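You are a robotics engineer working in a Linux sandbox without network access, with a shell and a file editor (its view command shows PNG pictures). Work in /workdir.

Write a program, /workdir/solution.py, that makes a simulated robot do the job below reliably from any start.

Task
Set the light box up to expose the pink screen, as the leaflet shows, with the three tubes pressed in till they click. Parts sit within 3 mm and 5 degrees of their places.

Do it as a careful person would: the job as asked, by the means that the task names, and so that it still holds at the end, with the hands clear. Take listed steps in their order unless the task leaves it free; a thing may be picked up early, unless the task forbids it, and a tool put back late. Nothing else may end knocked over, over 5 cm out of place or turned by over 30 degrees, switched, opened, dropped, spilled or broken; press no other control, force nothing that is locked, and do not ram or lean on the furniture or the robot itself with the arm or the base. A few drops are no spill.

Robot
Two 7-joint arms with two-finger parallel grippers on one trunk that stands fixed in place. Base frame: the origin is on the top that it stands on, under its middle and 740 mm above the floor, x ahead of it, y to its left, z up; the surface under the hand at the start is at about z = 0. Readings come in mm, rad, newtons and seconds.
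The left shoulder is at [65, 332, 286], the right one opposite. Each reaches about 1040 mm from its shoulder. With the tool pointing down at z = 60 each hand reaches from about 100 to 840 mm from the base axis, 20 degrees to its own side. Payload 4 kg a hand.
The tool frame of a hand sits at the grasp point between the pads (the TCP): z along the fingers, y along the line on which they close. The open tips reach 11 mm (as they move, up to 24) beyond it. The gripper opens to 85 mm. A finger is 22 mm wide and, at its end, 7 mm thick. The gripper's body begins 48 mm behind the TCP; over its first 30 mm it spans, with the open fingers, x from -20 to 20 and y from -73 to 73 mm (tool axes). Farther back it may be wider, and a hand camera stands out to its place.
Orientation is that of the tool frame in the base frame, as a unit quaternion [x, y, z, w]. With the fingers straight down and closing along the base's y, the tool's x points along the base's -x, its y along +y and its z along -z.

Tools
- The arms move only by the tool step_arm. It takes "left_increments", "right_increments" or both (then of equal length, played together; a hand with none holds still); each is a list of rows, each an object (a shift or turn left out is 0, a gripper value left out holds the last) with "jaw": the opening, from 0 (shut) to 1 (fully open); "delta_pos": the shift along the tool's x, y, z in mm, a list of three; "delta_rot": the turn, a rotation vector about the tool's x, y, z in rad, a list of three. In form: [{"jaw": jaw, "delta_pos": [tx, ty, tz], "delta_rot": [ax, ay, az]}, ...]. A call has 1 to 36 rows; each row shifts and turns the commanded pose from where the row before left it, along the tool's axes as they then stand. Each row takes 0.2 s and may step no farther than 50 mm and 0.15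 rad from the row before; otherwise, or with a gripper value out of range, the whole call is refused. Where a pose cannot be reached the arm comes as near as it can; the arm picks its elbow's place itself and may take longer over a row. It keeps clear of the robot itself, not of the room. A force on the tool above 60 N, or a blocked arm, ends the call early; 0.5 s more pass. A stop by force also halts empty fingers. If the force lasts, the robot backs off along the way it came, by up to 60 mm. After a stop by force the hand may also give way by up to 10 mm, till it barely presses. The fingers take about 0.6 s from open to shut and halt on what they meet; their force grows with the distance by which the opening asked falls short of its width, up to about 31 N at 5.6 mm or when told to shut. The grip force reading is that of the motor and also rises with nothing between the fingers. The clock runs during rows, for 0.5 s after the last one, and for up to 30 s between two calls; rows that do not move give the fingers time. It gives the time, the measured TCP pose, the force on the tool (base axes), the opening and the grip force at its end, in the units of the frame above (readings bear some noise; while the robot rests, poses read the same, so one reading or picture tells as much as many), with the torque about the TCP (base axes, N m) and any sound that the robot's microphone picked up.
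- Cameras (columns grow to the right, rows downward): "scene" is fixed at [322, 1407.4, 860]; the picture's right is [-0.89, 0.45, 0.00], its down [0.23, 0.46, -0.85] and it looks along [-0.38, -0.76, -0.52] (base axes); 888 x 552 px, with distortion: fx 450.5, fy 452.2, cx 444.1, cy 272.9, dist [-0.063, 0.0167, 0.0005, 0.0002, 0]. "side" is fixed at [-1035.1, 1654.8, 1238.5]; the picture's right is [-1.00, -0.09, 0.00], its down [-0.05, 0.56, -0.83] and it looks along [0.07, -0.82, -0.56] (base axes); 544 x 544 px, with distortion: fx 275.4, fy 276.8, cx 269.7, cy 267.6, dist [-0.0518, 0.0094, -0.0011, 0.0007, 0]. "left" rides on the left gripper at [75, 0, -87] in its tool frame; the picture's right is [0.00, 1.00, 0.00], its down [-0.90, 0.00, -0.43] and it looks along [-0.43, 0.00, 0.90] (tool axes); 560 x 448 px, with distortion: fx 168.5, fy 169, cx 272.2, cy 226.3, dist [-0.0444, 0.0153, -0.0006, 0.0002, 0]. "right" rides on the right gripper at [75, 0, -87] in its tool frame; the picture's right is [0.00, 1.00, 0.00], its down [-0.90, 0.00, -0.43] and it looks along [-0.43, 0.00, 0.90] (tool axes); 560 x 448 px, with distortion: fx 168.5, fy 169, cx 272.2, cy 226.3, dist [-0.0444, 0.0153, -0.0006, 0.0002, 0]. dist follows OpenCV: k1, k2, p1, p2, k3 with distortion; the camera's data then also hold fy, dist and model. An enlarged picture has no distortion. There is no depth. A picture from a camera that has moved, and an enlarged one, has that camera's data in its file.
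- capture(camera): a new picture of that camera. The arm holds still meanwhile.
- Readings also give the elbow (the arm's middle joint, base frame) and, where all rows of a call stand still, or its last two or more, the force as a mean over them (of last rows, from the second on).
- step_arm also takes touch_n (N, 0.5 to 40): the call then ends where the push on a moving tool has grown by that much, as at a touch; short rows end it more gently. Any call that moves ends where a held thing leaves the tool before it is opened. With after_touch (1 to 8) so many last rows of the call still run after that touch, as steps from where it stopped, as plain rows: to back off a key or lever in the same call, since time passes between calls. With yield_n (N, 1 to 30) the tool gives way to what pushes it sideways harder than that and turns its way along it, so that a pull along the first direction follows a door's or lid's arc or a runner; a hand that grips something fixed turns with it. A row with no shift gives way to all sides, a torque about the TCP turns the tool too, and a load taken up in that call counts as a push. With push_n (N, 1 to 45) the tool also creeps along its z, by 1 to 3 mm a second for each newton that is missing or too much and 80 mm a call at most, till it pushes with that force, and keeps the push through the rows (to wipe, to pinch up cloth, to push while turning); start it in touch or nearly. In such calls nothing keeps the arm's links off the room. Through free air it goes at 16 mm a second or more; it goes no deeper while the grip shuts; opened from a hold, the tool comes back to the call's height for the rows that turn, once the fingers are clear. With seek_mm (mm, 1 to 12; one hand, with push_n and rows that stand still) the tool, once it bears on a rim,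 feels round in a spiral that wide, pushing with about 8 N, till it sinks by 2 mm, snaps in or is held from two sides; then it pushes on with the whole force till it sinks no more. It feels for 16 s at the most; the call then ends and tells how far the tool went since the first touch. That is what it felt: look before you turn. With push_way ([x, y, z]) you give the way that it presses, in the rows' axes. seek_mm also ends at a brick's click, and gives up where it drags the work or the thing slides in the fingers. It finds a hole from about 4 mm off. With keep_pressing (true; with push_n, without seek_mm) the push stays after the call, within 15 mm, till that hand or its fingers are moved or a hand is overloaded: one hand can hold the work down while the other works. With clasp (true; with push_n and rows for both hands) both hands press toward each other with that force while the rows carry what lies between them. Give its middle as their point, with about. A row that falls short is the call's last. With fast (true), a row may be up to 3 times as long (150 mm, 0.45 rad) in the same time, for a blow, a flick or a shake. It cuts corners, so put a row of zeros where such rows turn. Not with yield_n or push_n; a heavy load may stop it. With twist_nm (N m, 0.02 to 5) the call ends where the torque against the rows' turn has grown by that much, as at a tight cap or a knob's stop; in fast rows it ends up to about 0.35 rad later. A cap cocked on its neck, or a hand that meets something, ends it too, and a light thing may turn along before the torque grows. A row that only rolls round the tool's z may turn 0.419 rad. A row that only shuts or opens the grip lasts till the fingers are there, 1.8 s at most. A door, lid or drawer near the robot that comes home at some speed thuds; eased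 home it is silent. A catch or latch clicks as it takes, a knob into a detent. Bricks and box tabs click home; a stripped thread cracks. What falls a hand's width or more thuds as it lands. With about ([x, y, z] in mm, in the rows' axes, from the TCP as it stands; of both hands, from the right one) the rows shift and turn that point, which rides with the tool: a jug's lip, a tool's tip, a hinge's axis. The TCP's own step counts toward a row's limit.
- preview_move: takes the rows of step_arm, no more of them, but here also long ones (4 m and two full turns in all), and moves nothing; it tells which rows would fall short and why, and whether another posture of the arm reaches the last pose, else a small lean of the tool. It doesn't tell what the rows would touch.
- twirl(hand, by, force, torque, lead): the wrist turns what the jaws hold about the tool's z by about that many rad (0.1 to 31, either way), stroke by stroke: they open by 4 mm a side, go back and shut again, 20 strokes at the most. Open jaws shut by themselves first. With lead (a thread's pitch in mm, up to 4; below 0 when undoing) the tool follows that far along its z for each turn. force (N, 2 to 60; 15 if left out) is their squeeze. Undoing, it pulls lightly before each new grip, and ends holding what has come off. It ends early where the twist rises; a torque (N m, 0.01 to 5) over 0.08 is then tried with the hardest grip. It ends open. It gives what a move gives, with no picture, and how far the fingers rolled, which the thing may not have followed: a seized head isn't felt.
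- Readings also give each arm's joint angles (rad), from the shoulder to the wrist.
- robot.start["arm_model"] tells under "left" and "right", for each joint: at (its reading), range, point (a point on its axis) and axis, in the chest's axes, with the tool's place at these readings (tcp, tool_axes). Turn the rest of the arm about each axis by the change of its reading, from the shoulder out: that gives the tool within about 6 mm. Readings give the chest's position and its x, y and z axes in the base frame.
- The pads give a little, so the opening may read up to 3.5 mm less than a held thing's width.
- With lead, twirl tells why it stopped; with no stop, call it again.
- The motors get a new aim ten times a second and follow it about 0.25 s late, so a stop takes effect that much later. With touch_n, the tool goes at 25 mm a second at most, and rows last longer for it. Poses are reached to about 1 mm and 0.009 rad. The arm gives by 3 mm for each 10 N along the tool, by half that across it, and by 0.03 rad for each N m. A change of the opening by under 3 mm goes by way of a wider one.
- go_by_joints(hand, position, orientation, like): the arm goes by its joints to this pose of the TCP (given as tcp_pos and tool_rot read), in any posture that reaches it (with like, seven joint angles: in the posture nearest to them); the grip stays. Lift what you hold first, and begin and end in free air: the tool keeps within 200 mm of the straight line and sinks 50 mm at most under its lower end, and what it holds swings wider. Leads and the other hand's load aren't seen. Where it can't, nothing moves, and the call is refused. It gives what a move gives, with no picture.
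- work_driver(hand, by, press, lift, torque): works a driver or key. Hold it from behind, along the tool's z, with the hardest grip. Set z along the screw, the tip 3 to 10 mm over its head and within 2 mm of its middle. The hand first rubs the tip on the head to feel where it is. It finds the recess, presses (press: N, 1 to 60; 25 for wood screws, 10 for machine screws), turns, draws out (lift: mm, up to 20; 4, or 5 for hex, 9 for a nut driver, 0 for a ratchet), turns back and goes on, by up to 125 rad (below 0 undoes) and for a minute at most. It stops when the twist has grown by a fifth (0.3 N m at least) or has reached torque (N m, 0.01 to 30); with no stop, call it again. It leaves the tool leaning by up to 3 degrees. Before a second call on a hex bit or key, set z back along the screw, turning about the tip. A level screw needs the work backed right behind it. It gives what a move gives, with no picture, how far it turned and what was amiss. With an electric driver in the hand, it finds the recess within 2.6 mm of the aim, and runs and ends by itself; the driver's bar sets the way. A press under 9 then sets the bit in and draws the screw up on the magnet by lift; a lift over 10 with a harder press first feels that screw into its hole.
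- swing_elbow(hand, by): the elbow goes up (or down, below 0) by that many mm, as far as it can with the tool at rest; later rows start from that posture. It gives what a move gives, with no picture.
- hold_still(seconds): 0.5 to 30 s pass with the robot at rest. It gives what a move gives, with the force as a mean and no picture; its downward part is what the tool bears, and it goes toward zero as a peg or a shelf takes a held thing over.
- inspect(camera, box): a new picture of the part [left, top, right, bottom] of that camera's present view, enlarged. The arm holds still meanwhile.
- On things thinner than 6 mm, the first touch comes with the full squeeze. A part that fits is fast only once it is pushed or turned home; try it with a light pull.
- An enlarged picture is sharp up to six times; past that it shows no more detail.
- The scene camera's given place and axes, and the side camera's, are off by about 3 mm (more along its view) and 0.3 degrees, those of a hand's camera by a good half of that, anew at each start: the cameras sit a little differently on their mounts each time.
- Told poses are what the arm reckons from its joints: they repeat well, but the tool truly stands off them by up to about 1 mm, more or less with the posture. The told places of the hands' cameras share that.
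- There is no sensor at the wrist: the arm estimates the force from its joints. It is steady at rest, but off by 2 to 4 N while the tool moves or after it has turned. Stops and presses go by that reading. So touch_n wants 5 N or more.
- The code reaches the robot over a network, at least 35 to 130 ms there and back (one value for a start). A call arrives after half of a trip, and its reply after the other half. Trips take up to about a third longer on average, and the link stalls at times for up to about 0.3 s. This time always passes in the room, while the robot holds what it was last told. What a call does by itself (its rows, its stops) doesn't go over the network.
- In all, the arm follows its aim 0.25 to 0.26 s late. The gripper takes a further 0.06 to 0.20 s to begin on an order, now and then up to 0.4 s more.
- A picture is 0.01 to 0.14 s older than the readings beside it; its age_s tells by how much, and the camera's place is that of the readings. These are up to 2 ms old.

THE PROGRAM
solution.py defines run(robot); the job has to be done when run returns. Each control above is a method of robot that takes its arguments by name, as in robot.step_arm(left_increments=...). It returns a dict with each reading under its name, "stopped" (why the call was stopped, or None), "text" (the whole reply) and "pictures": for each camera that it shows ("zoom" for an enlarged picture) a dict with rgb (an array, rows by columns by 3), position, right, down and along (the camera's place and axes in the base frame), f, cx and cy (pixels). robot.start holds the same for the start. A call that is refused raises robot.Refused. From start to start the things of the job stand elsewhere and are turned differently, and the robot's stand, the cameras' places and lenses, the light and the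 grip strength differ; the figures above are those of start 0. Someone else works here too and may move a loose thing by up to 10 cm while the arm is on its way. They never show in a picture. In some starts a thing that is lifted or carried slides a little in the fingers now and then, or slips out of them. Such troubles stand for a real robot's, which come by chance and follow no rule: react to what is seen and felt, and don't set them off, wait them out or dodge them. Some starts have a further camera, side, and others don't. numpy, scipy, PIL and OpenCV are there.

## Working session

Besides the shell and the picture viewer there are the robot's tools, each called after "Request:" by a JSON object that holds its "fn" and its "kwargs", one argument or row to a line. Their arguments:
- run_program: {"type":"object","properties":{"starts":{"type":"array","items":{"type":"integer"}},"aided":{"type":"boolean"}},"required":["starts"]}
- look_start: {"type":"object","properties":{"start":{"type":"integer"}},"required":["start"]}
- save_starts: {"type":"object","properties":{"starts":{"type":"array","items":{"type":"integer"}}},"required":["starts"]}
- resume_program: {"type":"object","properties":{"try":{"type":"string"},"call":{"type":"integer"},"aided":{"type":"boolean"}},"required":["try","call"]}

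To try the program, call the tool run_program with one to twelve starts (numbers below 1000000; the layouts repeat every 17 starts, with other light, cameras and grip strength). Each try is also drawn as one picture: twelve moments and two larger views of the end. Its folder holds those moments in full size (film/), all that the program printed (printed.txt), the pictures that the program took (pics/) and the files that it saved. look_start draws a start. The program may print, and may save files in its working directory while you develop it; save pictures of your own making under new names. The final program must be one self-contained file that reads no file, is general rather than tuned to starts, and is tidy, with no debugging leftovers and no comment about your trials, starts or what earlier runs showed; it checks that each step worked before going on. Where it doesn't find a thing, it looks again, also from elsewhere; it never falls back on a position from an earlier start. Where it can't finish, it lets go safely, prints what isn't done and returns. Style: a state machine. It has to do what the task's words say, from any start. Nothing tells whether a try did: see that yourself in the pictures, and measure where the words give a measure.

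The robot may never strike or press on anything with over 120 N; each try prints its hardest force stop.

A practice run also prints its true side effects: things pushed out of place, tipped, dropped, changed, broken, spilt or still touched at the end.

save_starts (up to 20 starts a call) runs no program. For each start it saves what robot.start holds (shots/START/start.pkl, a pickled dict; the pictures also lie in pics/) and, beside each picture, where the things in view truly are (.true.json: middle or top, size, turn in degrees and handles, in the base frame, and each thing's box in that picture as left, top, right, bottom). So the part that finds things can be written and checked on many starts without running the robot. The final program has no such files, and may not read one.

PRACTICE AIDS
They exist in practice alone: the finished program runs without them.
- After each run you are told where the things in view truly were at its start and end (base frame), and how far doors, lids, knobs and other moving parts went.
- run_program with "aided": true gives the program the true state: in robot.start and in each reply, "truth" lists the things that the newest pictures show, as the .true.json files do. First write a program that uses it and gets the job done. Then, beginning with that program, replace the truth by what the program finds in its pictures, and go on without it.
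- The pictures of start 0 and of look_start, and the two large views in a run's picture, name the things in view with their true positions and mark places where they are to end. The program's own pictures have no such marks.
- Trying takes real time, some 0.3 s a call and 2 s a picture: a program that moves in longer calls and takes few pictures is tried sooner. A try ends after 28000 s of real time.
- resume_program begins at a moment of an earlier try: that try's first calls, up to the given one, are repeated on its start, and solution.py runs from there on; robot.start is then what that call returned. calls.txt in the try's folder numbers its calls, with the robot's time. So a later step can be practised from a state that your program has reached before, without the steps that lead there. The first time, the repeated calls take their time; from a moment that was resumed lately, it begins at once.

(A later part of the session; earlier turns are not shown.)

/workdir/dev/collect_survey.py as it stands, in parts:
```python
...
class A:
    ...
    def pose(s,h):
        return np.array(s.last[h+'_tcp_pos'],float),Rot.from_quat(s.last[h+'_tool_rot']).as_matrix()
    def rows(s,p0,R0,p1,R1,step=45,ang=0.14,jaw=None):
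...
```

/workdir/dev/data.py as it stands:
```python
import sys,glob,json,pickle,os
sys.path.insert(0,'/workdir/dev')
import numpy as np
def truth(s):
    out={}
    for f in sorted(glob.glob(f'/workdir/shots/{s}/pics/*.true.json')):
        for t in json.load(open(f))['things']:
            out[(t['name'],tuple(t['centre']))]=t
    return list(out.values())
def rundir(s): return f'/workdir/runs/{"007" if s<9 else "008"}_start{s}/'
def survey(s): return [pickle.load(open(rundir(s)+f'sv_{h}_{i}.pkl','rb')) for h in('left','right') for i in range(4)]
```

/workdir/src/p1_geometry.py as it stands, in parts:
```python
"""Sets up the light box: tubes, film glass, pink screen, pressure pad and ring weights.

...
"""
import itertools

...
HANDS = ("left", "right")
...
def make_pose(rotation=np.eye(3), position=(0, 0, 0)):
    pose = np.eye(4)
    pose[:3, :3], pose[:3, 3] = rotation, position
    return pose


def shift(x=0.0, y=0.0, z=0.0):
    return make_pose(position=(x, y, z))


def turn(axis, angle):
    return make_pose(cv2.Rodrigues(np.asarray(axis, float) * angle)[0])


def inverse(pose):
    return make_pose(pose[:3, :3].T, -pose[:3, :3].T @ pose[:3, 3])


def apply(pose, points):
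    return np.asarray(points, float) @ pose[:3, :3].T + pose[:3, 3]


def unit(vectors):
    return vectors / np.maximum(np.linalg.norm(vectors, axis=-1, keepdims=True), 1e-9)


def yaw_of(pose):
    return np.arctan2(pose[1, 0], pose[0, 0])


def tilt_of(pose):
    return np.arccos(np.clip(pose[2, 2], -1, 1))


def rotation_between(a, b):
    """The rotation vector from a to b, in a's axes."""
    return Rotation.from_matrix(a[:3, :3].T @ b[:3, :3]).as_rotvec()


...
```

```bash
cd /workdir && cat > src/p2_shapes.py <<'E'


# ---------------------------------------------------------------- shapes

def grid(*ranges, step):
    """Points that fill a block given by its (low, high) ranges."""
    axes = [np.linspace(low, high, int(np.ceil((high - low) / step)) + 1) for low, high in ranges]
    return np.stack(np.meshgrid(*axes), -1).reshape(-1, 3)


def mirrored(points):
    """The points with their mirror images in x and y."""
    return np.concatenate([np.asarray(points, float) * (a, b, 1) for a in (1, -1) for b in (1, -1)])


class Shape:
    """A thing's solids, the edges that show in pictures and its spots of known colour."""

    def __init__(self, name, top=0.0, turns=(0,)):
        self.name = name
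        self.top = top                        # height of the face by which it is found
        self.turns = np.radians(turns)        # the yaws that are tried in a search
        self.blocks, self.panes, self.rods, self.spots = [], [], [], []
        self.edges = np.empty((0, 3, 3))      # point, tangent, way to the darker side if known

    def block(self, x, y, z, clear=False):
        (self.panes if clear else self.blocks).append(np.sort(np.array([x, y, z], float)))

    def frame(self, outer, inner, z):
        for side in (1, -1):
            self.block((side * inner[0], side * outer[0]), (-outer[1], outer[1]), z)
            self.block((-outer[0], outer[0]), (side * inner[1], side * outer[1]), z)

    def rod(self, centre, axis, radius, length):
        self.rods.append((np.array(centre, float), axis, radius, length / 2))

    def line(self, start, end, darker=(0, 0, 0), step=7.0):
        start, end = np.array(start, float), np.array(end, float)
        count = max(4, int(np.linalg.norm(end - start) / step))
        rows = [(start + share * (end - start), unit(end - start), darker)
                for share in (np.arange(count) + 0.5) / count]
        self.edges = np.concatenate([self.edges, rows])

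    def rectangle(self, half, z, dark_inside=0, step=7.0):
        x, y = half
        for side in (1, -1):
            self.line((2 - x, side * y, z), (x - 2, side * y, z), -side * dark_inside * Y, step)
            self.line((side * x, 2 - y, z), (side * x, y - 2, z), -side * dark_inside * X, step)

    def circle(self, centre, axis, radius, count, dark_inside=0):
        angles = (np.arange(count)[:, None] + 0.5) * 2 * np.pi / count
        out = np.cos(angles) * Y + np.sin(angles) * np.cross(axis, Y)
        rows = np.stack([centre + radius * out, np.cross(axis, out), -dark_inside * out], 1)
        self.edges = np.concatenate([self.edges, rows])

    def spot(self, colour, points, wanted=True):
        self.spots.append((colour, np.array(points, float), wanted))

    @cached_property
    def bounds(self):
        ends = [np.stack([centre - size, centre + size], 1) for centre, axis, radius, half in self.rods
                for size in [axis * half + (1 - axis) * radius]]
        ends = np.array(ends + self.blocks + self.panes or [np.zeros((3, 2))])
        return np.stack([ends[:, :, 0].min(0), ends[:, :, 1].max(0)], 1)

    @cached_property
    def skin(self):
        """Points all over the thing, for tests of clearance."""
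        points = [grid(*block, step=12) for block in self.blocks + self.panes]
        for centre, axis, radius, half in self.rods:
            round_it = [apply(turn(axis, k * np.pi / 6), radius * Y) for k in range(12)]
            points += [centre + along * axis + round_it
                       for along in np.linspace(-half, half, int(half / 3) + 2)]
        return np.concatenate(points)

    def distance(self, points, opaque_only=False):
        """How far points in the thing's frame lie outside it at least; below 0 inside."""
        def outside(block, p):
            gaps = np.maximum(block[:, 0] - p, p - block[:, 1])
            return np.maximum(np.maximum(gaps[:, 0], gaps[:, 1]), gaps[:, 2])

        result = outside(self.bounds, points)
        near = result < (0 if opaque_only else 60)
        if near.any():
            p = points[near]
            gaps = [outside(block, p) for block in self.blocks + ([] if opaque_only else self.panes)]
            for centre, axis, radius, half in self.rods:
                along = (p - centre) @ axis
                across = np.sqrt(np.abs(((p - centre) ** 2).sum(1) - along ** 2))
                gaps.append(np.maximum(np.abs(along) - half, across - radius))
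            result[near] = np.min(gaps, 0)
        return result

    def edges_from(self, eye):
        """The edges together with the outlines of the round solids as seen from eye."""
        rows = [self.edges]
        for centre, axis, radius, half in self.rods:
            toward = (eye - centre) * (1 - axis)
            share = radius / max(np.linalg.norm(toward), radius)
            toward = unit(toward)
            for side in (1, -1):
                out = share * toward + side * np.sqrt(1 - share ** 2) * np.cross(axis, toward)
                rows.append([(centre + radius * out + along * axis, axis, np.zeros(3))
                             for along in np.linspace(2 - half, half - 2, int(half / 2.5) + 1)])
        return np.concatenate(rows)


RIM, PIN_TOP, PIN_X, PIN_Y = 52.0, 65.0, 108.0, 42.0
CLIP_ROWS, CLIP_HEIGHT = (0.0, 45.0, -45.0), 30.0
PANE_TOP, MESH_TOP, PAD_TOP, PEG_X, PEG_TOP = 5.0, 1.0, 24.0, 39.0, 68.0
HALF_TURN, FULL_TURN = np.arange(0, 180, 4), np.arange(0, 360, 4)


def light_box():
    shape = Shape("light box", RIM, HALF_TURN)
    shape.frame((120, 85), (96, 73), (0, RIM))
    shape.rectangle((120, 85), RIM)
    shape.rectangle((96, 73), RIM)
    shape.rectangle((120, 85), 0.5, dark_inside=1)
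    for side in (1, -1):
        shape.rod((side * PIN_X, PIN_Y, (RIM + PIN_TOP) / 2), Z, 4, PIN_TOP - RIM)
        shape.circle((side * PIN_X, PIN_Y, PIN_TOP - 0.7), Z, 3.3, 8)
        for row in CLIP_ROWS:
            shape.block((side * 73, side * 85), (row - 12, row + 12), (0, 41))
            for jaw in (1, -1):
                shape.block((side * 57, side * 69), (row + jaw * 9, row + jaw * 14), (0, 39))
    rim = mirrored([(108, y, RIM) for y in (10, 25, 60, 75)] + [(x, 79, RIM) for x in (15, 45, 75)])
    shape.spot("grey", rim)
    shape.spot("light", rim, wanted=False)
    shape.spot("grey", mirrored([(x, 22, RIM - 10) for x in (10, 30, 50)]))
    return shape


def lamp_tube():
    shape = Shape("tube", 0, HALF_TURN)
    shape.rod((0, 0, 0), X, 8, 144)
    for x in (-72, -56, 56, 72):
        shape.circle((x, 0, 0), X, 8, 16)
    shape.spot("purple", [(x, 0, 8) for x in range(-48, 49, 8)])
    shape.spot("purple", mirrored([(x, 15, 0) for x in (10, 25, 40)]), wanted=False)
    shape.spot("purple", mirrored([(x, 1, 8) for x in (64, 68)]), wanted=False)
    return shape


def film_glass():
    shape = Shape("film glass", 16, HALF_TURN)
    shape.frame((120, 85), (96, 73), (0, 16))
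    shape.block((-96, 96), (-73, 73), (0, PANE_TOP), clear=True)
    shape.rectangle((120, 85), 16)
    shape.rectangle((96, 73), 16)
    shape.rectangle((120, 85), 0, step=14)
    for side in (1, -1):
        shape.circle((side * PIN_X, PIN_Y, 16), Z, 5, 12, dark_inside=1)
    bars = mirrored([(108, y, 16) for y in (10, 25, 60, 75)] + [(x, 79, 16) for x in (15, 45, 75)])
    shape.spot("grey", bars)
    shape.spot("dark", [(side * PIN_X, PIN_Y, 16) for side in (1, -1)])
    shape.spot("dark", [(side * PIN_X, -PIN_Y, 16) for side in (1, -1)], wanted=False)
    return shape


def pink_screen():
    shape = Shape("screen", 24, HALF_TURN)
    shape.frame((94.5, 71.5), (74.5, 51.5), (0, 24))
    shape.block((-74.5, 74.5), (-51.5, 51.5), (0, MESH_TOP))
    shape.rectangle((94.5, 71.5), 24)
    shape.rectangle((74.5, 51.5), 24)
    shape.rectangle((94.5, 71.5), 0, step=14)
    shape.rectangle((74.5, 51.5), MESH_TOP, step=14)
    shape.spot("pink", mirrored([(x, y, MESH_TOP) for x in (10, 30, 50) for y in (10, 28)]))
    shape.spot("wood", mirrored([(85, y, 24) for y in (15, 45)] + [(x, 62, 24) for x in (20, 60)]))
    return shape


def pressure_pad():
    shape = Shape("pad", PAD_TOP, HALF_TURN)
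    shape.block((-73, 73), (-50, 50), (0, 15))
    shape.block((-71.5, 71.5), (-48.5, 48.5), (15, PAD_TOP))
    shape.rectangle((71.5, 48.5), PAD_TOP, step=5)
    shape.rectangle((73, 50), 0, dark_inside=1, step=5)
    for side in (1, -1):
        shape.rod((side * PEG_X, 0, (PAD_TOP + PEG_TOP) / 2), Z, 7.75, PEG_TOP - PAD_TOP)
        shape.circle((side * PEG_X, 0, PEG_TOP - 1), Z, 7.5, 12)
    shape.spot("wood", mirrored([(x, y, PAD_TOP) for x in (10, 35, 60) for y in (20, 38)]))
    shape.spot("dark", mirrored([(73, y, 8) for y in (10, 25, 40)] + [(x, 50, 8) for x in (15, 35, 55)]))
    return shape


def ring_weight():
    shape = Shape("ring", 28)
    shape.rod((0, 0, 14), Z, 21, 28)
    shape.circle((0, 0, 28), Z, 21, 32)
    shape.circle((0, 0, 28), Z, 9, 20, dark_inside=1)
    shape.circle((0, 0, 0), Z, 21, 24)
    face = mirrored([(14, 4, 28), (10.5, 10.5, 28), (4, 14, 28)])
    shape.spot("grey", face)
    shape.spot("dark", mirrored([(2.5, 2.5, 28)]))
    shape.spot("dark", face, wanted=False)
    return shape


def board(name, half, cradles=()):
    shape = Shape(name, 9, np.arange(-110, -69, 2))
    shape.block((-half[0], half[0]), (-half[1], half[1]), (0, 9))
    shape.rectangle(half, 9, dark_inside=1, step=12)
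    for x, y in cradles:
        shape.block((x - 5, x + 5), (y - 13, y + 13), (9, 23))
    along_y, along_x = np.arange(10, half[1], 20), np.arange(10, half[0], 20)
    for inset, wanted in ((8, True), (-8, False)):
        shape.spot("brown", mirrored([(half[0] - inset, y, 9) for y in along_y]
                                     + [(x, half[1] - inset, 9) for x in along_x]), wanted)
    return shape


def leaflet():
    shape = Shape("leaflet", 10, np.arange(-110, -69, 2))
    foot, rise = -96, np.array([0, 186, 265])
    for share in np.linspace(0, 1, 15)[:-1]:
        shape.block((-210, 210), (foot + share * rise[1], -foot), (0, share * rise[2] + 20))
    shape.line((-208, foot, 1), (208, foot, 1), -Y, step=12)
    for side in (1, -1):
        shape.line((side * 210, foot, 0), (side * 210, foot, 0) + 0.8 * rise, step=12)
    shape.spot("paper", [(x, foot, 0) + 0.04 * rise for x in range(-200, 201, 20)])
    shape.spot("paper", [(x, foot - 12, 0) for x in range(-200, 201, 20)], wanted=False)
    shape.spot("paper", [(x, foot, 0) + 0.04 * rise for x in (-235, -225, 225, 235)], wanted=False)
    return shape


def open_fingers():
    """The outline of the fully open gripper in the tool frame."""
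    shape = Shape("fingers")
    outline = [((-10.97, 42.92, 3.27), (-10.98, 42.9, -22.24), Y), ((4.95, 42.44, 10.09), (-5.05, 42.52, 10.24), Y),
               ((17.01, 28.46, -50.61), (17.14, 21.21, -59.12), Y), ((11.87, 73.96, -43.56), (12.06, 70.71, -67.64), -Y),
               ((-12.23, 62.24, -42.86), (-12.4, 59.09, -67.52), Y), ((16.81, 36.24, -59.86), (16.8, 28.54, -68.91), -Y),
               ((9.92, 6.61, -48.73), (9.73, 12.12, -48.33), -Z), ((8.52, 32.81, -68.47), (8.23, 35.18, -71.45), -Y)]
    for start, end, darker in outline:
        for flip in (np.array([1, 1, 1]), np.array([1, -1, 1])):
            shape.line(start * flip, end * flip, darker * flip, np.linalg.norm(np.subtract(end, start)) / 8.5)
    return shape


def robot_stand():
    """The arms' columns and the mast between them."""
    shape = Shape("stand")
    shape.rod((0, 0, 45), Z, 46, 90)
    shape.block((-250, 25), (-35, 35), (90, 800))
    for side in (1, -1):
        shape.rod((60, side * 330, 170), Z, 48, 340)
    return shape


BOX, TUBE, GLASS, SCREEN, PAD, RING = (light_box(), lamp_tube(), film_glass(), pink_screen(),
                                       pressure_pad(), ring_weight())
TUBE_BOARD = board("tube board", (130, 155), [(x, y) for x in (-55, 55) for y in (-45, -85, -125)])
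PAD_BOARD = board("pad board", (125, 155))
LEAFLET, FINGERS, STAND = leaflet(), open_fingers(), robot_stand()


class Thing:
    """A shape at a pose, with how well the pictures bore that out (0 to 1)."""

    def __init__(self, shape, pose, score=1.0):
        self.shape, self.pose, self.score = shape, pose, score

    @property
    def position(self):
        return self.pose[:3, 3]

    def distance(self, points, opaque_only=False):
        return self.shape.distance(apply(inverse(self.pose), points), opaque_only)


def finger_reach(opening):
    """How far the fingertips stand beyond the TCP."""
    return 24.3 - 57.15 + np.sqrt(57.15 ** 2 - (opening / 2 - 5.5) ** 2)


def gripper_blocks(opening):
    """The fingers, their links and the palm as blocks in the tool frame."""
    w, tip = opening / 2, finger_reach(opening)
    finger = [((-11, 11), (w, w + 7), (tip - 38, tip)),
              ((-8, 8), (w + 7, w + 13), (tip - 40, tip - 6.5)),
              ((-15, 15), (w, w + 27), (tip - 48, tip - 39)),
              ((-19, 19), (w / 2, min(w + 42, 75)), (tip - 62, tip - 48)),
              ((-19, 19), (w / 2, 66 + w / 4.7), (-88, tip - 62))]
    other = [(x, (-y[1], -y[0]), z) for x, y, z in finger]
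    return finger + other + [((-19, 19), (-42, 42), (-93, -46))]
E
cat > src/p3_vision.py <<'E'


# ---------------------------------------------------------------- pictures

NOMINAL_MOUNT = make_pose(np.array([[0, 1, 0], [-0.9025, 0, -0.4307], [-0.4307, 0, 0.9025]]).T, (75.1, 0, -87.5))
RAY_STEPS = np.array([1.5, 3, 5, 8, 11, 15, 19, 24, 30, 37, 45, 54, 64, 75, 87, 100])


def ramp(values, low, high):
    return np.clip((values - low) / (high - low), 0, 1)


def sample(image, pixels):
    """The image's values at pixel positions of any array shape."""
    flat = pixels.reshape(len(pixels), -1, 2).astype(np.float32)
    values = cv2.remap(image, flat, None, cv2.INTER_LINEAR, borderMode=cv2.BORDER_REPLICATE)
    return values.reshape(pixels.shape[:-1] + image.shape[2:])


class View:
    """A hand camera's picture, with the camera's pose and what the gripper hides."""
    MASK_SCALE, MASK_MIDDLE = 170, 320

    def __init__(self, picture, tool, mount, opening=None):
        self.pose = tool @ mount
        self.eye = self.pose[:3, 3]
        self.rgb = picture["rgb"]
        self.tones = 16 * np.sqrt(self.rgb.astype(np.float32))
        self.focus = np.array([picture["f"], picture.get("fy", picture["f"])])
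        self.middle = np.array([picture["cx"], picture["cy"]])
        self.dist = np.zeros(5) if picture.get("dist") is None else picture["dist"]
        self.hidden = np.zeros((2 * self.MASK_MIDDLE,) * 2, np.uint8)
        for block in [] if opening is None else gripper_blocks(opening):
            corners = apply(inverse(mount), list(itertools.product(*block)))
            outline = self.MASK_MIDDLE + self.MASK_SCALE * corners[:, :2] / corners[:, 2:]
            cv2.fillConvexPoly(self.hidden, cv2.convexHull(np.rint(outline).astype(np.int32)), 1)
        self.hidden = cv2.dilate(self.hidden, np.ones((5, 5), np.uint8))

    def slopes(self, points):
        local = apply(inverse(self.pose), points)
        return np.clip(local[..., :2] / np.maximum(local[..., 2:], 1.0), -5, 5)

    def pixels(self, points):
        x, y = np.moveaxis(self.slopes(points), -1, 0)
        k1, k2, p1, p2, k3 = self.dist
        r2 = x * x + y * y
        bend = 1 + r2 * (k1 + r2 * (k2 + r2 * k3))
        bent = np.stack([x * bend + 2 * p1 * x * y + p2 * (r2 + 2 * x * x),
                         y * bend + 2 * p2 * x * y + p1 * (r2 + 2 * y * y)], -1)
        return self.middle + self.focus * bent

    def shows(self, points, things=()):
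        """Which points lie in the picture and behind neither the gripper nor these things."""
        pixels = self.pixels(points)
        shown = ((pixels > 3) & (pixels < np.array(self.rgb.shape[1::-1]) - 4)).all(-1)
        cells = (self.MASK_MIDDLE + self.MASK_SCALE * self.slopes(points)).astype(int).clip(0, len(self.hidden) - 1)
        shown &= self.hidden[cells[..., 1], cells[..., 0]] == 0
        for thing in things:
            if shown.any():
                rays = points[shown, None] + unit(self.eye - points[shown])[:, None] * RAY_STEPS[:, None]
                gaps = thing.distance(rays.reshape(-1, 3), opaque_only=True)
                shown[shown] = gaps.reshape(len(rays), -1).min(1) > -0.2
        return shown

    @cached_property
    def colours(self):
        """For each named colour, how much each pixel has of it, judged against the table's wood."""
        logs = np.log(cv2.GaussianBlur(self.rgb.astype(np.float32), (0, 0), 0.7) + 4)
        tints = np.dstack([logs[..., 0] - logs[..., 1], logs[..., 2] - logs[..., 1], logs.mean(2)])
        wood = tints[(abs(tints[..., 0] - 0.2) < 0.15) & (abs(tints[..., 1] + 0.33) < 0.15)]
        wood = np.median(wood[wood[:, 2] >= np.median(wood[:, 2])], 0) if len(wood) > 500 else (0.19, -0.33, 4.95)
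        red, blue, light = np.moveaxis((tints - wood).astype(np.float32), 2, 0)
        neutral = ramp(blue, 0.08, 0.18) * ramp(blue, 0.55, 0.45) * ramp(red, 0.05, -0.04) * ramp(red, -0.35, -0.28)
        return {"grey": neutral,
                "paper": neutral * ramp(light, -0.35, -0.1),
                "purple": ramp(blue, 0.45, 0.65) * ramp(red, 0.32, 0.24) * ramp(red, -0.2, -0.1),
                "pink": ramp(blue, 0.3, 0.45) * ramp(red, 0.12, 0.28),
                "wood": ramp(abs(blue + 0.03), 0.2, 0.12) * ramp(abs(red - 0.03), 0.15, 0.1) * ramp(light, -0.6, -0.3),
                "brown": ramp(red - blue - light / 3, 0.1, 0.22) * ramp(red, 0.3, 0.2) * ramp(red, 0.0, 0.04),
                "dark": ramp(light, -0.7, -1.2),
                "light": ramp(light, -0.2, 0.0)}


# ---------------------------------------------------------------- fitting shapes to pictures

def edge_matches(view, thing, others, reach, keep=4):
    """The steps in the picture within reach (mm) of each of the thing's visible edge points.

    Gives, a row for each point: how it moves across its edge with the six changes of the
    pose, the steps' offsets and strengths, and the width of a pixel there.
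    """
    eye = apply(inverse(thing.pose), view.eye)
    edges = thing.shape.edges_from(eye)
    across = np.cross(edges[:, 1], unit(edges[:, 0] - eye))
    usable = (np.linalg.norm(across, axis=1) > 0.3) & view.shows(apply(thing.pose, edges[:, 0]), [thing, *others])
    if not usable.any():
        return np.empty((0, 6)), np.empty((0, keep)), np.empty((0, keep)), np.empty(0)
    points, tangents, darker = np.moveaxis(edges[usable], 1, 0)
    across = unit(across[usable])
    pixels, ahead, aside = (view.pixels(apply(thing.pose, points + 0.1 * way)) for way in (0, tangents, across))
    along = unit(ahead - pixels)
    normal = along[:, ::-1] * (1, -1)
    scale = ((aside - pixels) * normal).sum(1) / 0.1
    normal, scale = normal * np.sign(scale)[:, None], np.abs(scale)
    span = int(np.clip(reach * np.median(scale), 3, 45)) + 3
    steps = np.arange(-span, span + 0.1, 0.5)
    strips = (pixels[:, None, None] + normal[:, None, None] * steps[:, None, None]
              + along[:, None, None] * np.array([-1.5, 0, 1.5])[:, None])
    slope = 2 * gaussian_filter1d(sample(view.tones, strips).mean(2), 1.5, axis=1, order=1)
    brightening = slope.mean(2)
    size = np.sqrt(brightening ** 2 + 4 * ((slope - brightening[..., None]) ** 2).mean(2))
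    size *= brightening * np.sign((darker * across).sum(1))[:, None] <= 0
    before, at, after = size[:, 3:-5], size[:, 4:-4], size[:, 5:-3]
    peaks = np.where((at > before) & (at >= after), at, 0)
    offsets = steps[4:-4] + 0.25 * (before - after) / np.minimum(before - 2 * at + after, -1e-6)
    best = np.argsort(-peaks, 1)[:, :keep]
    peaks, offsets = (np.take_along_axis(values, best, 1) for values in (peaks, offsets))
    return (np.hstack([across, np.cross(points, across)]), offsets.clip(-span, span) / scale[:, None],
            peaks ** 2 / (peaks ** 2 + 4.0 ** 2), 1 / scale)


def nudged(pose, change):
    return pose @ shift(*change[:3]) @ turn(change[3:], 1.0)


def fit(thing, views, spread, others=(), slack=0.2):
    """The thing at the pose near its own at which its edges lie best on those in the views.

    spread holds the expected errors of the pose in the thing's axes (3 in mm, 3 in degrees),
    slack (mm) how far the views may disagree. The score is the share of edge points found.
    """
    spread = np.r_[spread[:3], np.radians(spread[3:])] + 1e-4
    lever = np.abs(thing.shape.edges[:, 0]).max()
    reach = 2 * np.hypot(spread[:3].max(), 0.7 * lever * spread[3:].max())
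    pose, score = thing.pose, 0.0
    for reach, tries in ((reach, 40), (reach / 3, 8), (0, 1)):
        found = [edge_matches(view, Thing(thing.shape, pose), others, reach + 2 * slack) for view in views]
        motion, offsets, strength, pixel = (np.concatenate(parts) for parts in zip(*found))
        if len(motion) < 15:
            return Thing(thing.shape, thing.pose, 0.0)
        drift = np.r_[apply(inverse(pose), thing.position), rotation_between(pose, thing.pose)]
        changes = np.random.default_rng(0).normal(size=(tries, 6)) * spread * (1 if tries > 8 else 0.3)
        changes[0] = 0
        noise = np.hypot(0.5 * pixel, slack)
        for blur in reach / 5 * 0.7 ** np.arange(10):
            width = np.hypot(noise, blur)
            misses = offsets - (changes @ motion.T)[..., None]
            likely = strength * np.exp(-0.5 * (misses / width[:, None]) ** 2)
            weights = 0.25 * likely / (likely.sum(2, keepdims=True) + 0.15) / noise[:, None] ** 2
            normal = (motion.T * weights.sum(2)[:, None]) @ motion + np.diag(spread ** -2)
            changes = np.linalg.solve(normal, ((weights * offsets).sum(2) @ motion + drift / spread ** 2)[..., None])[..., 0]
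        merit = 0.25 * np.log(likely.max(2) + 0.15).sum(1) - 0.5 * (((changes - drift) / spread) ** 2).sum(1)
        pose, score = nudged(pose, changes[merit.argmax()]), likely[merit.argmax()].max(1).mean()
    return Thing(thing.shape, pose, score)


def colour_match(thing, views, others=()):
    """How well the thing's spots have their colours in the views (0 to 1)."""
    shares = []
    for colour, points, wanted in thing.shape.spots:
        points = apply(thing.pose, points)
        values = [sample(view.colours[colour], view.pixels(points[shown])) for view in views
                  for shown in [view.shows(points, [thing, *others])] if shown.any()]
        if values:
            share = np.concatenate(values).mean()
            shares.append(0.1 + 0.9 * (share if wanted else 1 - share))
    return float(np.exp(np.log(shares).mean())) if shares else 0.0


def calibrate_mount(pictures):
    """Where a camera sits on its hand, from the outline of the open gripper in its pictures."""
    views = [View(picture, np.eye(4), NOMINAL_MOUNT) for picture in pictures]
    fingers = fit(Thing(FINGERS, np.eye(4)), views, (1.5, 1.5, 2.2, 0.15, 0.15, 0.15), slack=0.08)
    return inverse(fingers.pose) @ NOMINAL_MOUNT if fingers.score > 0.3 else NOMINAL_MOUNT


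# ---------------------------------------------------------------- searching

CELL = 2.5
TABLE_AREA = ((-60, 760), (-720, 820))


def plan_view(views, area, height, colours):
    """The views merged into one from straight above: edge directions and colours, by cells."""
    xs, ys = (np.arange(low, high, CELL) for low, high in area)
    points = np.stack(np.meshgrid(xs, ys, [height], indexing="ij"), -1)[:, :, 0]
    layers, total = np.zeros(points.shape[:2] + (2 + len(colours),), np.float32), 1e-4
    for view in views:
        pixels = view.pixels(points)
        weight = view.shows(points) * unit(view.eye - points)[..., 2].clip(0) ** 6
        tones = cv2.GaussianBlur(sample(view.tones, pixels), (0, 0), 0.6)
        dx, dy = np.gradient(tones, axis=(0, 1))
        doubled = np.dstack([(dx * dx - dy * dy).mean(2), (2 * dx * dy).mean(2)])
        doubled /= np.linalg.norm(doubled, axis=2, keepdims=True) + 6.0 ** 2
        layers += weight[..., None] * np.dstack([doubled] + [sample(view.colours[name], pixels) for name in colours])
        total = total + weight[..., None]
    return cv2.GaussianBlur((layers / total).astype(np.float32), (0, 0), 0.8)


def stencil(shape, yaw, colours):
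    """What plan_view holds around the shape when it lies at that yaw."""
    edges = shape.edges[abs(shape.edges[:, 0, 2] - shape.top) < 10]
    angles = 2 * (np.arctan2(edges[:, 1, 1], edges[:, 1, 0]) + yaw)
    marks = [(edges[:, 0], 0, -np.cos(angles) / len(edges)), (edges[:, 0], 1, -np.sin(angles) / len(edges))]
    marks += [(points, 2 + colours.index(colour), (1 if wanted else -1) / len(points) / len(shape.spots))
              for colour, points, wanted in shape.spots]
    half = int(max(np.hypot(*points[:, :2].T).max() for points, _, _ in marks) / CELL) + 2
    cells = np.zeros((2 + len(colours), 2 * half + 1, 2 * half + 1), np.float32)
    for points, layer, weights in marks:
        rows, columns = np.rint(half + apply(turn(Z, yaw), points)[:, :2] / CELL).astype(int).T
        np.add.at(cells[layer], (rows, columns), weights)
    return cells


def likely_poses(shape, views, area, level, count):
    """The best few poses of the shape, lying flat with its origin at that level."""
    colours = sorted({colour for colour, _, _ in shape.spots})
    layers = np.moveaxis(plan_view(views, area, level + shape.top, colours), 2, 0).copy()
    match = np.array([sum(cv2.filter2D(layer, -1, cells, borderType=cv2.BORDER_CONSTANT)
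                          for layer, cells in zip(layers, stencil(shape, yaw, colours))) for yaw in shape.turns])
    best, poses = match.max(0), []
    for _ in range(count):
        row, column = np.unravel_index(best.argmax(), best.shape)
        yaw = shape.turns[match[:, row, column].argmax()]
        poses.append(shift(area[0][0] + row * CELL, area[1][0] + column * CELL, level) @ turn(Z, yaw))
        cv2.circle(best, (int(column), int(row)), 6 if shape in (TUBE, RING) else 12, -1.0, -1)
    return poses


def best_views(thing, views, count=3):
    """The views that show the thing most fully and from nearest."""
    points = apply(thing.pose, thing.shape.edges[:, 0])
    worth = [view.shows(points).mean() / np.linalg.norm(view.eye - thing.position) ** 2 for view in views]
    return [views[i] for i in np.argsort(worth)[::-1][:count] if worth[i] > 0]


def confirm(thing, views, spread, others=()):
    """The thing fitted to the best of the views and scored by its edges and colours."""
    views = best_views(thing, views)
    if not views:
        return Thing(thing.shape, thing.pose, 0.0)
    fitted = fit(thing, views, spread, others, slack=0.6 if len(views) > 1 else 0.25)
    fitted.score *= colour_match(fitted, views, others)
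    return fitted
E
sed -i 's/^import itertools$/import itertools\nfrom functools import cached_property/' src/p1_geometry.py
cat > dev/lib.py <<'E'
import sys,glob,pickle,time
sys.path.insert(0,'/workdir/dev')
from data import *
for _f in sorted(glob.glob('/workdir/src/p*.py')): exec(compile(open(_f).read(),_f,'exec'))
NAMES={'light box':BOX,'lamp tube':TUBE,'framed film glass':GLASS,'coated screen':SCREEN,'pressure pad':PAD,'ring weight':RING,'tube board':TUBE_BOARD,'pad board':PAD_BOARD,'light box leaflet':LEAFLET}
def toolof(p):
    h=p['hand']; st=p['state']
    return make_pose(Rotation.from_quat(st[h+'_tool_rot']).as_matrix(),st[h+'_tcp_pos'])
def survey_views(s):
    ps=survey(s); M={h:calibrate_mount([p for p in ps if p['hand']==h]) for h in HANDS}
    return [View(p,toolof(p),M[p['hand']],p['state'][p['hand']+'_width']) for p in ps],M
def true_things(T):
    out=[]
    for t in T:
        sh=NAMES.get(t['name'])
        if sh is None: continue
        c=np.array(t['centre'],float)
        if sh is not TUBE: c[2]-=t['size'][2]/2
        th=Thing(sh,shift(*c)@turn(Z,np.radians(t['yaw']))); th.t=t; out.append(th)
    return out
def draw(view,things,others=(),scale=2,img=None):
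    im=cv2.resize(view.rgb[:,:,::-1],None,fx=scale,fy=scale,interpolation=cv2.INTER_CUBIC) if img is None else img
    for th in things:
        e=th.shape.edges_from(apply(inverse(th.pose),view.eye)); P=apply(th.pose,e[:,0]); ok=view.shows(P,[*things,*others])
        for u in view.pixels(P[ok]): cv2.circle(im,tuple(np.rint(((u+0.5)*scale-0.5)*16).astype(int).tolist()),14,(0,255,0),-1,cv2.LINE_AA,4)
    return im
def desc(th): return f'{th.shape.name} {th.position.round(1)} yaw {np.degrees(yaw_of(th.pose)):.1f} tilt {np.degrees(tilt_of(th.pose)):.1f} sc {th.score:.2f}'
E
cat > /tmp/t1.py <<'E'
import sys; sys.path.insert(0,'/workdir/dev')
from lib import *
E0,M0=pickle.load(open('dev/fing.pkl','rb'))
for s in range(17):
    ps=survey(s)
    for i,h in enumerate(HANDS):
        t=time.time(); views=[View(p,np.eye(4),NOMINAL_MOUNT) for p in ps if p['hand']==h]
        f=fit(Thing(FINGERS,np.eye(4)),views,(1.5,1.5,2.2,.15,.15,.15),slack=0.08); M=inverse(f.pose)@NOMINAL_MOUNT
        print(s,h,(M[:3,3]-NOMINAL_MOUNT[:3,3]).round(2),M0[2*s+i,:3].round(2),np.degrees(Rotation.from_matrix(M[:3,:3]@NOMINAL_MOUNT[:3,:3].T).as_rotvec()).round(2),np.degrees(M0[2*s+i,3:]).round(2),round(f.score,2),round(time.time()-t,2))
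E
python /tmp/t1.py
```

```text
0 left [ 1.25 -1.45 -0.13] [ 1.11 -1.4  -0.34] [-0.12 -0.04  0.1 ] [-0.09  0.15  0.13] 0.79 0.05
0 right [-0.72  0.38  2.01] [-0.8   0.38  1.93] [-0.1  -0.05 -0.17] [-0.09 -0.   -0.17] 0.85 0.05
1 left [ 1.45  2.2  -2.39] [ 1.31  2.16 -2.59] [-0.11 -0.02  0.07] [-0.14  0.18  0.07] 0.83 0.05
1 right [-1.23  1.84  1.88] [-1.37  1.83  1.72] [-0.23  0.05 -0.08] [-0.24  0.18 -0.08] 0.84 0.04
2 left [ 0.97 -0.84 -1.18] [ 0.92 -0.8  -1.32] [-0.02 -0.26 -0.  ] [-0.04 -0.19  0.04] 0.65 0.04
2 right [ 0.87  0.35 -0.62] [ 0.74  0.41 -0.8 ] [-0.   -0.04 -0.03] [0.01 0.08 0.01] 0.78 0.04
3 left [ 1.93 -0.73 -3.33] [ 1.87 -0.65 -3.4 ] [-0.02 -0.1  -0.08] [-0.04 -0.04 -0.01] 0.68 0.05
3 right [-1.53  1.78  6.1 ] [-1.55  1.86  6.11] [-0.24 -0.01 -0.04] [-0.21 -0.05 -0.01] 0.79 0.04
4 left [-1.35  0.46  2.31] [-1.38  0.42  2.27] [-0.1  -0.12  0.07] [-0.09 -0.11  0.07] 0.79 0.05
4 right [ 0.61  1.97 -2.47] [ 0.5   1.96 -2.59] [-0.28 -0.04 -0.05] [-0.27  0.06 -0.05] 0.88 0.04
5 left [ 0.92 -0.4   0.14] [ 0.79 -0.42 -0.08] [-0.13 -0.03  0.05] [-0.15  0.14  0.05] 0.77 0.05
5 right [-1.87  1.95 -0.68] [-1.93  1.95 -0.73] [-0.24 -0.14 -0.03] [-0.24 -0.12 -0.03] 0.83 0.04
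6 left [-0.37  0.02  0.03] [-0.48 -0.03 -0.19] [-0.07 -0.11  0.05] [-0.09  0.06  0.05] 0.69 0.05
6 right [-0.21 -0.35 -0.23] [-0.34 -0.26 -0.4 ] [ 0.05 -0.04  0.09] [0.11 0.08 0.11] 0.81 0.04
7 left [-0.86 -0.67  1.4 ] [-0.93 -0.72  1.3 ] [-0.11 -0.05 -0.09] [-0.14  0.04 -0.11] 0.84 0.05
7 right [-1.69  0.12  2.2 ] [-1.81  0.14  2.04] [-0.01  0.06 -0.12] [ 0.01  0.19 -0.13] 0.86 0.04
8 left [ 2.17  0.42 -1.27] [ 2.15  0.47 -1.27] [ 0.02 -0.14  0.07] [ 0.03 -0.17  0.1 ] 0.79 0.05
8 right [-2.36 -0.39  2.85] [-2.4  -0.39  2.73] [ 0.1  -0.12 -0.04] [ 0.16 -0.1  -0.06] 0.62 0.04
9 left [-0.61 -0.24  0.67] [-0.65 -0.23  0.59] [-0.03 -0.11  0.01] [-0.02 -0.07  0.03] 0.79 0.05
9 right [-0.36 -0.91 -2.77] [-0.44 -0.89 -2.79] [-0.25 -0.09 -0.01] [-0.24 -0.07 -0.01] 0.84 0.05
10 left [-1.92 -0.5   1.4 ] [-1.94 -0.47  1.36] [-0.04 -0.1   0.09] [-0.03 -0.11  0.14] 0.67 0.05
10 right [ 0.68 -0.5  -3.59] [ 0.58 -0.49 -3.68] [-0.2  -0.06 -0.03] [-0.22 -0.   -0.02] 0.86 0.04
11 left [-0.99  2.38 -1.82] [-1.09  2.37 -1.92] [ 0.05 -0.1   0.08] [ 0.05 -0.01  0.08] 0.84 0.05
11 right [ 0.12 -0.67 -0.23] [ 0.03 -0.62 -0.36] [-0.23 -0.07  0.05] [-0.2   0.02  0.07] 0.83 0.04
12 left [-0.9   1.21 -0.25] [-0.97  1.23 -0.27] [-0.03 -0.07 -0.04] [-0.01 -0.05 -0.03] 0.85 0.05
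12 right [-0.09 -0.92 -0.1 ] [-0.21 -0.9  -0.22] [-0.15  0.05 -0.13] [-0.13  0.14 -0.13] 0.86 0.05
13 left [0.8  1.4  1.22] [0.76 1.41 1.15] [-0.13 -0.1  -0.06] [-0.12 -0.06 -0.04] 0.8 0.05
13 right [-1.11 -0.74 -2.32] [-1.2  -0.65 -2.4 ] [-0.08 -0.07  0.22] [-0.04 -0.02  0.26] 0.86 0.04
14 left [ 1.68  1.26 -1.86] [ 1.66  1.23 -1.89] [-0.19 -0.13 -0.11] [-0.2  -0.11 -0.11] 0.76 0.05
14 right [-0.5  -0.11  0.19] [-0.6  -0.05  0.07] [-0.15 -0.09  0.06] [-0.13 -0.04  0.1 ] 0.76 0.05
15 left [-0.52 -0.03  2.48] [-0.54 -0.06  2.45] [-0.06 -0.11 -0.04] [-0.05 -0.12 -0.05] 0.69 0.05
15 right [-1.11 -0.72  2.65] [-1.21 -0.71  2.53] [-0.13 -0.01 -0.19] [-0.12  0.07 -0.19] 0.84 0.05
16 left [ 0.8   1.17 -0.12] [ 0.74  1.19 -0.18] [ 0.   -0.12 -0.06] [ 0.   -0.08 -0.04] 0.76 0.05
16 right [-0.86  0.86  0.95] [-0.96  0.9   0.87] [ 0.26 -0.12  0.03] [ 0.3  -0.06  0.04] 0.83 0.04
```

```bash
cd /workdir && cat > /tmp/t2.py <<'E'
import sys; sys.path.insert(0,'/workdir/dev')
from lib import *
SP={BOX:(3,3,1.5,0.5,0.5,2),TUBE:(3,3,4,0,4,3),GLASS:(3,3,4,1.5,1.5,2),SCREEN:(3,3,4,2,2,2),PAD:(3,3,4,3,3,3),RING:(3,3,4,8,8,0),TUBE_BOARD:(4,4,.5,.1,.1,2),PAD_BOARD:(4,4,.5,.1,.1,2),LEAFLET:(8,8,.5,.1,.1,2)}
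LV={BOX:0,TUBE:12,GLASS:6,SCREEN:6,PAD:5,RING:4,TUBE_BOARD:0,PAD_BOARD:0,LEAFLET:0}
sel=sys.argv[1].split(',') if len(sys.argv)>1 and sys.argv[1]!='all' else None
for s in (range(17) if len(sys.argv)<3 else eval(sys.argv[2])):
    views,M=survey_views(s); T=true_things(truth(s)); line=f'{s:2d} '
    for sh in SP:
        if sel and sh.name not in sel: continue
        t=time.time(); tr=[x for x in T if x.shape is sh]
        ps=likely_poses(sh,views,TABLE_AREA,LV[sh],len(tr)+3); t1=time.time()-t
        if sh in(BOX,GLASS): ps=[q for p in ps for q in(p,p@turn(Z,np.pi))]
        c=[confirm(Thing(sh,p),views,SP[sh]) for p in ps]; used=set()
        line+=f'| {sh.name} '
        for x in tr:
            d=[np.linalg.norm((k.position-x.position)[:2])+(0 if sh not in(BOX,GLASS) else 50*(k.pose[:3,0]@x.pose[:3,0]<0)) for k in c]; i=int(np.argmin(d)); k=c[i]
            used|={j for j in range(len(c)) if d[j]<6}
            dy=(np.degrees(yaw_of(k.pose)-yaw_of(x.pose))+90)%180-90
            line+=f'#{i} {k.score:.2f} d{d[i]:.1f} z{k.position[2]-x.position[2]:.1f} '+(f'y{dy:.1f} ' if sh is not RING else '')+f't{np.degrees(tilt_of(k.pose)):.0f}/{x.t["tilt"]}; '
        line+=f'false {max([k.score for j,k in enumerate(c) if j not in used]+[0]):.2f} '
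        if sel: line+=f'({t1:.1f},{time.time()-t:.1f}s)'
    print(line,flush=True)
E
python /tmp/t2.py "light box,film glass"; python /tmp/t2.py tube
```

```text
 0 | light box #1 0.76 d0.1 z-1.1 y0.0 t1/0; false 0.71 (2.0,2.4s)| film glass #1 0.75 d0.4 z-0.7 y0.2 t0/0; false 0.38 (1.9,2.2s)
 1 | light box #1 0.73 d0.0 z-1.0 y0.1 t0/0; false 0.68 (1.9,2.3s)| film glass #0 0.74 d0.3 z-0.2 y-0.4 t0/0; false 0.38 (1.8,2.2s)
 2 | light box #1 0.75 d0.8 z-1.4 y0.1 t0/0; false 0.71 (1.9,2.4s)| film glass #1 0.60 d0.5 z-0.5 y-0.1 t0/0; false 0.37 (1.8,2.2s)
 3 | light box #1 0.70 d0.7 z-2.7 y0.1 t1/0; false 0.66 (1.9,2.4s)| film glass #1 0.63 d1.7 z-0.3 y-0.2 t1/0; false 0.36 (1.9,2.3s)
 4 | light box #1 0.71 d1.1 z-1.0 y0.1 t0/0; false 0.68 (2.0,2.4s)| film glass #1 0.73 d1.3 z-1.2 y-0.3 t0/0; false 0.34 (1.9,2.3s)
 5 | light box #1 0.70 d1.1 z-1.7 y0.1 t1/0; false 0.67 (2.0,2.5s)| film glass #1 0.66 d0.2 z-0.4 y0.2 t0/0; false 0.30 (1.9,2.3s)
 6 | light box #1 0.67 d1.8 z-1.3 y0.0 t0/0; false 0.63 (2.0,2.4s)| film glass #0 0.60 d2.1 z0.7 y0.1 t1/0; false 0.34 (1.9,2.2s)
 7 | light box #1 0.69 d1.4 z-1.8 y-0.1 t0/0; false 0.66 (1.9,2.4s)| film glass #0 0.71 d1.0 z-1.0 y-0.1 t2/3; false 0.33 (1.9,2.3s)
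 8 | light box #1 0.62 d1.0 z-1.4 y0.0 t1/0; false 0.58 (2.0,2.5s)| film glass #1 0.71 d1.7 z-1.5 y0.3 t0/0; false 0.30 (1.8,2.2s)
 9 | light box #1 0.72 d0.7 z-1.4 y0.1 t0/0; false 0.68 (1.9,2.3s)| film glass #1 0.71 d1.0 z-1.9 y0.0 t1/1; false 0.35 (1.8,2.1s)
10 | light box #1 0.71 d1.5 z-1.4 y-0.0 t0/0; false 0.68 (1.9,2.3s)| film glass #1 0.58 d1.1 z0.4 y0.1 t0/0; false 0.34 (1.9,2.2s)
11 | light box #1 0.73 d0.4 z-1.0 y0.2 t1/0; false 0.69 (2.0,2.4s)| film glass #1 0.67 d1.1 z-0.5 y-0.4 t0/0; false 0.33 (1.8,2.2s)
12 | light box #1 0.77 d0.7 z-0.9 y0.1 t1/0; false 0.73 (1.9,2.4s)| film glass #1 0.72 d0.5 z-0.5 y0.3 t0/0; false 0.35 (1.9,2.4s)
13 | light box #1 0.74 d0.2 z-1.4 y0.0 t0/0; false 0.70 (2.1,2.6s)| film glass #1 0.68 d0.9 z-0.5 y-0.4 t1/1; false 0.36 (1.9,2.3s)
14 | light box #1 0.74 d0.4 z-0.9 y-0.2 t1/0; false 0.69 (2.0,2.5s)| film glass #1 0.61 d0.5 z0.2 y-0.0 t0/0; false 0.37 (1.8,2.2s)
15 | light box #1 0.71 d0.7 z-1.0 y0.1 t0/0; false 0.68 (1.9,2.4s)| film glass #1 0.53 d1.3 z-0.3 y-0.5 t0/0; false 0.35 (1.8,2.1s)
16 | light box #1 0.66 d0.7 z-1.9 y0.1 t0/0; false 0.61 (1.8,2.2s)| film glass #1 0.64 d0.8 z-0.6 y0.4 t0/0; false 0.30 (1.7,2.0s)
 0 | tube #3 0.17 d339.4 z6.8 y-9.7 t2/0; #3 0.17 d466.5 z6.8 y-45.7 t2/1; #3 0.17 d578.2 z-2.2 y35.3 t2/9; false 0.17 (1.5,1.7s)
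 1 | tube #0 0.21 d455.7 z-4.2 y26.3 t0/9; #0 0.21 d392.7 z4.8 y68.3 t0/0; #0 0.21 d603.2 z-0.2 y1.3 t0/10; false 0.21 (1.5,1.6s)
 2 | tube #5 0.14 d603.9 z8.2 y37.4 t2/0; #5 0.14 d437.4 z8.2 y35.4 t2/0; #5 0.14 d534.0 z-6.8 y-89.6 t2/3; false 0.14 (1.5,1.6s)
 3 | tube #2 0.17 d511.2 z-0.0 y-17.6 t1/79; #2 0.17 d364.3 z7.0 y39.4 t1/0; #2 0.17 d609.7 z7.0 y80.4 t1/0; false 0.17 (1.5,1.6s)
 4 | tube #2 0.12 d55.2 z-7.7 y87.2 t4/3; #2 0.12 d128.3 z7.3 y73.2 t4/0; #3 0.11 d228.0 z4.0 y74.4 t6/0; false 0.14 (1.5,1.7s)
 5 | tube #0 0.09 d613.7 z3.8 y89.3 t2/0; #0 0.09 d612.8 z-11.2 y87.3 t2/3; #0 0.09 d484.2 z3.8 y23.3 t2/0; false 0.15 (1.6,1.7s)
 6 | tube #5 0.08 d169.7 z6.6 y-89.8 t2/0; #5 0.08 d409.7 z0.6 y39.2 t2/7; #5 0.08 d129.6 z6.6 y75.2 t2/0; false 0.18 (1.5,1.7s)
 7 | tube #5 0.07 d515.9 z7.7 y79.6 t2/0; #5 0.07 d643.6 z1.7 y-53.4 t2/8; #5 0.07 d452.0 z7.7 y-20.4 t2/171; false 0.16 (1.5,1.6s)
 8 | tube #1 0.12 d356.4 z4.5 y14.7 t0/0; #1 0.12 d499.4 z4.5 y-0.3 t0/0; #4 0.07 d495.0 z0.4 y7.9 t4/9; false 0.12 (1.5,1.6s)
 9 | tube #0 0.15 d495.6 z-9.1 y-89.1 t1/9; #0 0.15 d353.1 z-0.1 y17.9 t1/0; #0 0.15 d605.5 z-0.1 y-37.1 t1/0; false 0.15 (1.5,1.7s)
10 | tube #2 0.16 d418.1 z7.2 y-3.7 t0/45; #2 0.16 d587.0 z-7.8 y85.3 t0/3; #2 0.16 d626.9 z2.2 y53.3 t0/26; false 0.17 (1.5,1.6s)
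11 | tube #0 0.13 d645.6 z0.3 y-78.7 t1/0; #0 0.13 d420.9 z0.3 y-21.7 t1/81; #0 0.13 d545.8 z-14.7 y-76.7 t1/3; false 0.15 (1.5,1.6s)
12 | tube #3 0.15 d592.0 z-0.6 y3.1 t2/4; #3 0.15 d641.2 z-2.6 y-3.9 t2/10; #3 0.15 d418.7 z4.4 y-52.9 t2/0; false 0.15 (1.5,1.7s)
13 | tube #0 0.17 d527.7 z0.1 y66.7 t3/91; #0 0.17 d390.8 z0.1 y-9.3 t3/171; #0 0.17 d609.9 z-8.9 y76.7 t3/9; false 0.17 (1.6,1.7s)
14 | tube #0 0.18 d463.8 z0.2 y8.7 t1/10; #0 0.18 d605.7 z5.2 y-80.3 t1/0; #0 0.18 d491.4 z-9.8 y-83.3 t1/3; false 0.18 (1.6,1.7s)
15 | tube #3 0.15 d641.0 z-0.3 y-44.2 t0/14; #3 0.15 d512.2 z-8.3 y-89.2 t0/5; #3 0.15 d480.1 z4.7 y-74.2 t0/0; false 0.15 (1.6,1.7s)
16 | tube #4 0.11 d38.6 z-14.0 y-84.1 t1/3; #0 0.14 d158.3 z-8.9 y-8.6 t1/8; #4 0.11 d85.3 z1.0 y81.9 t1/0; false 0.14 (1.6,1.7s)
```

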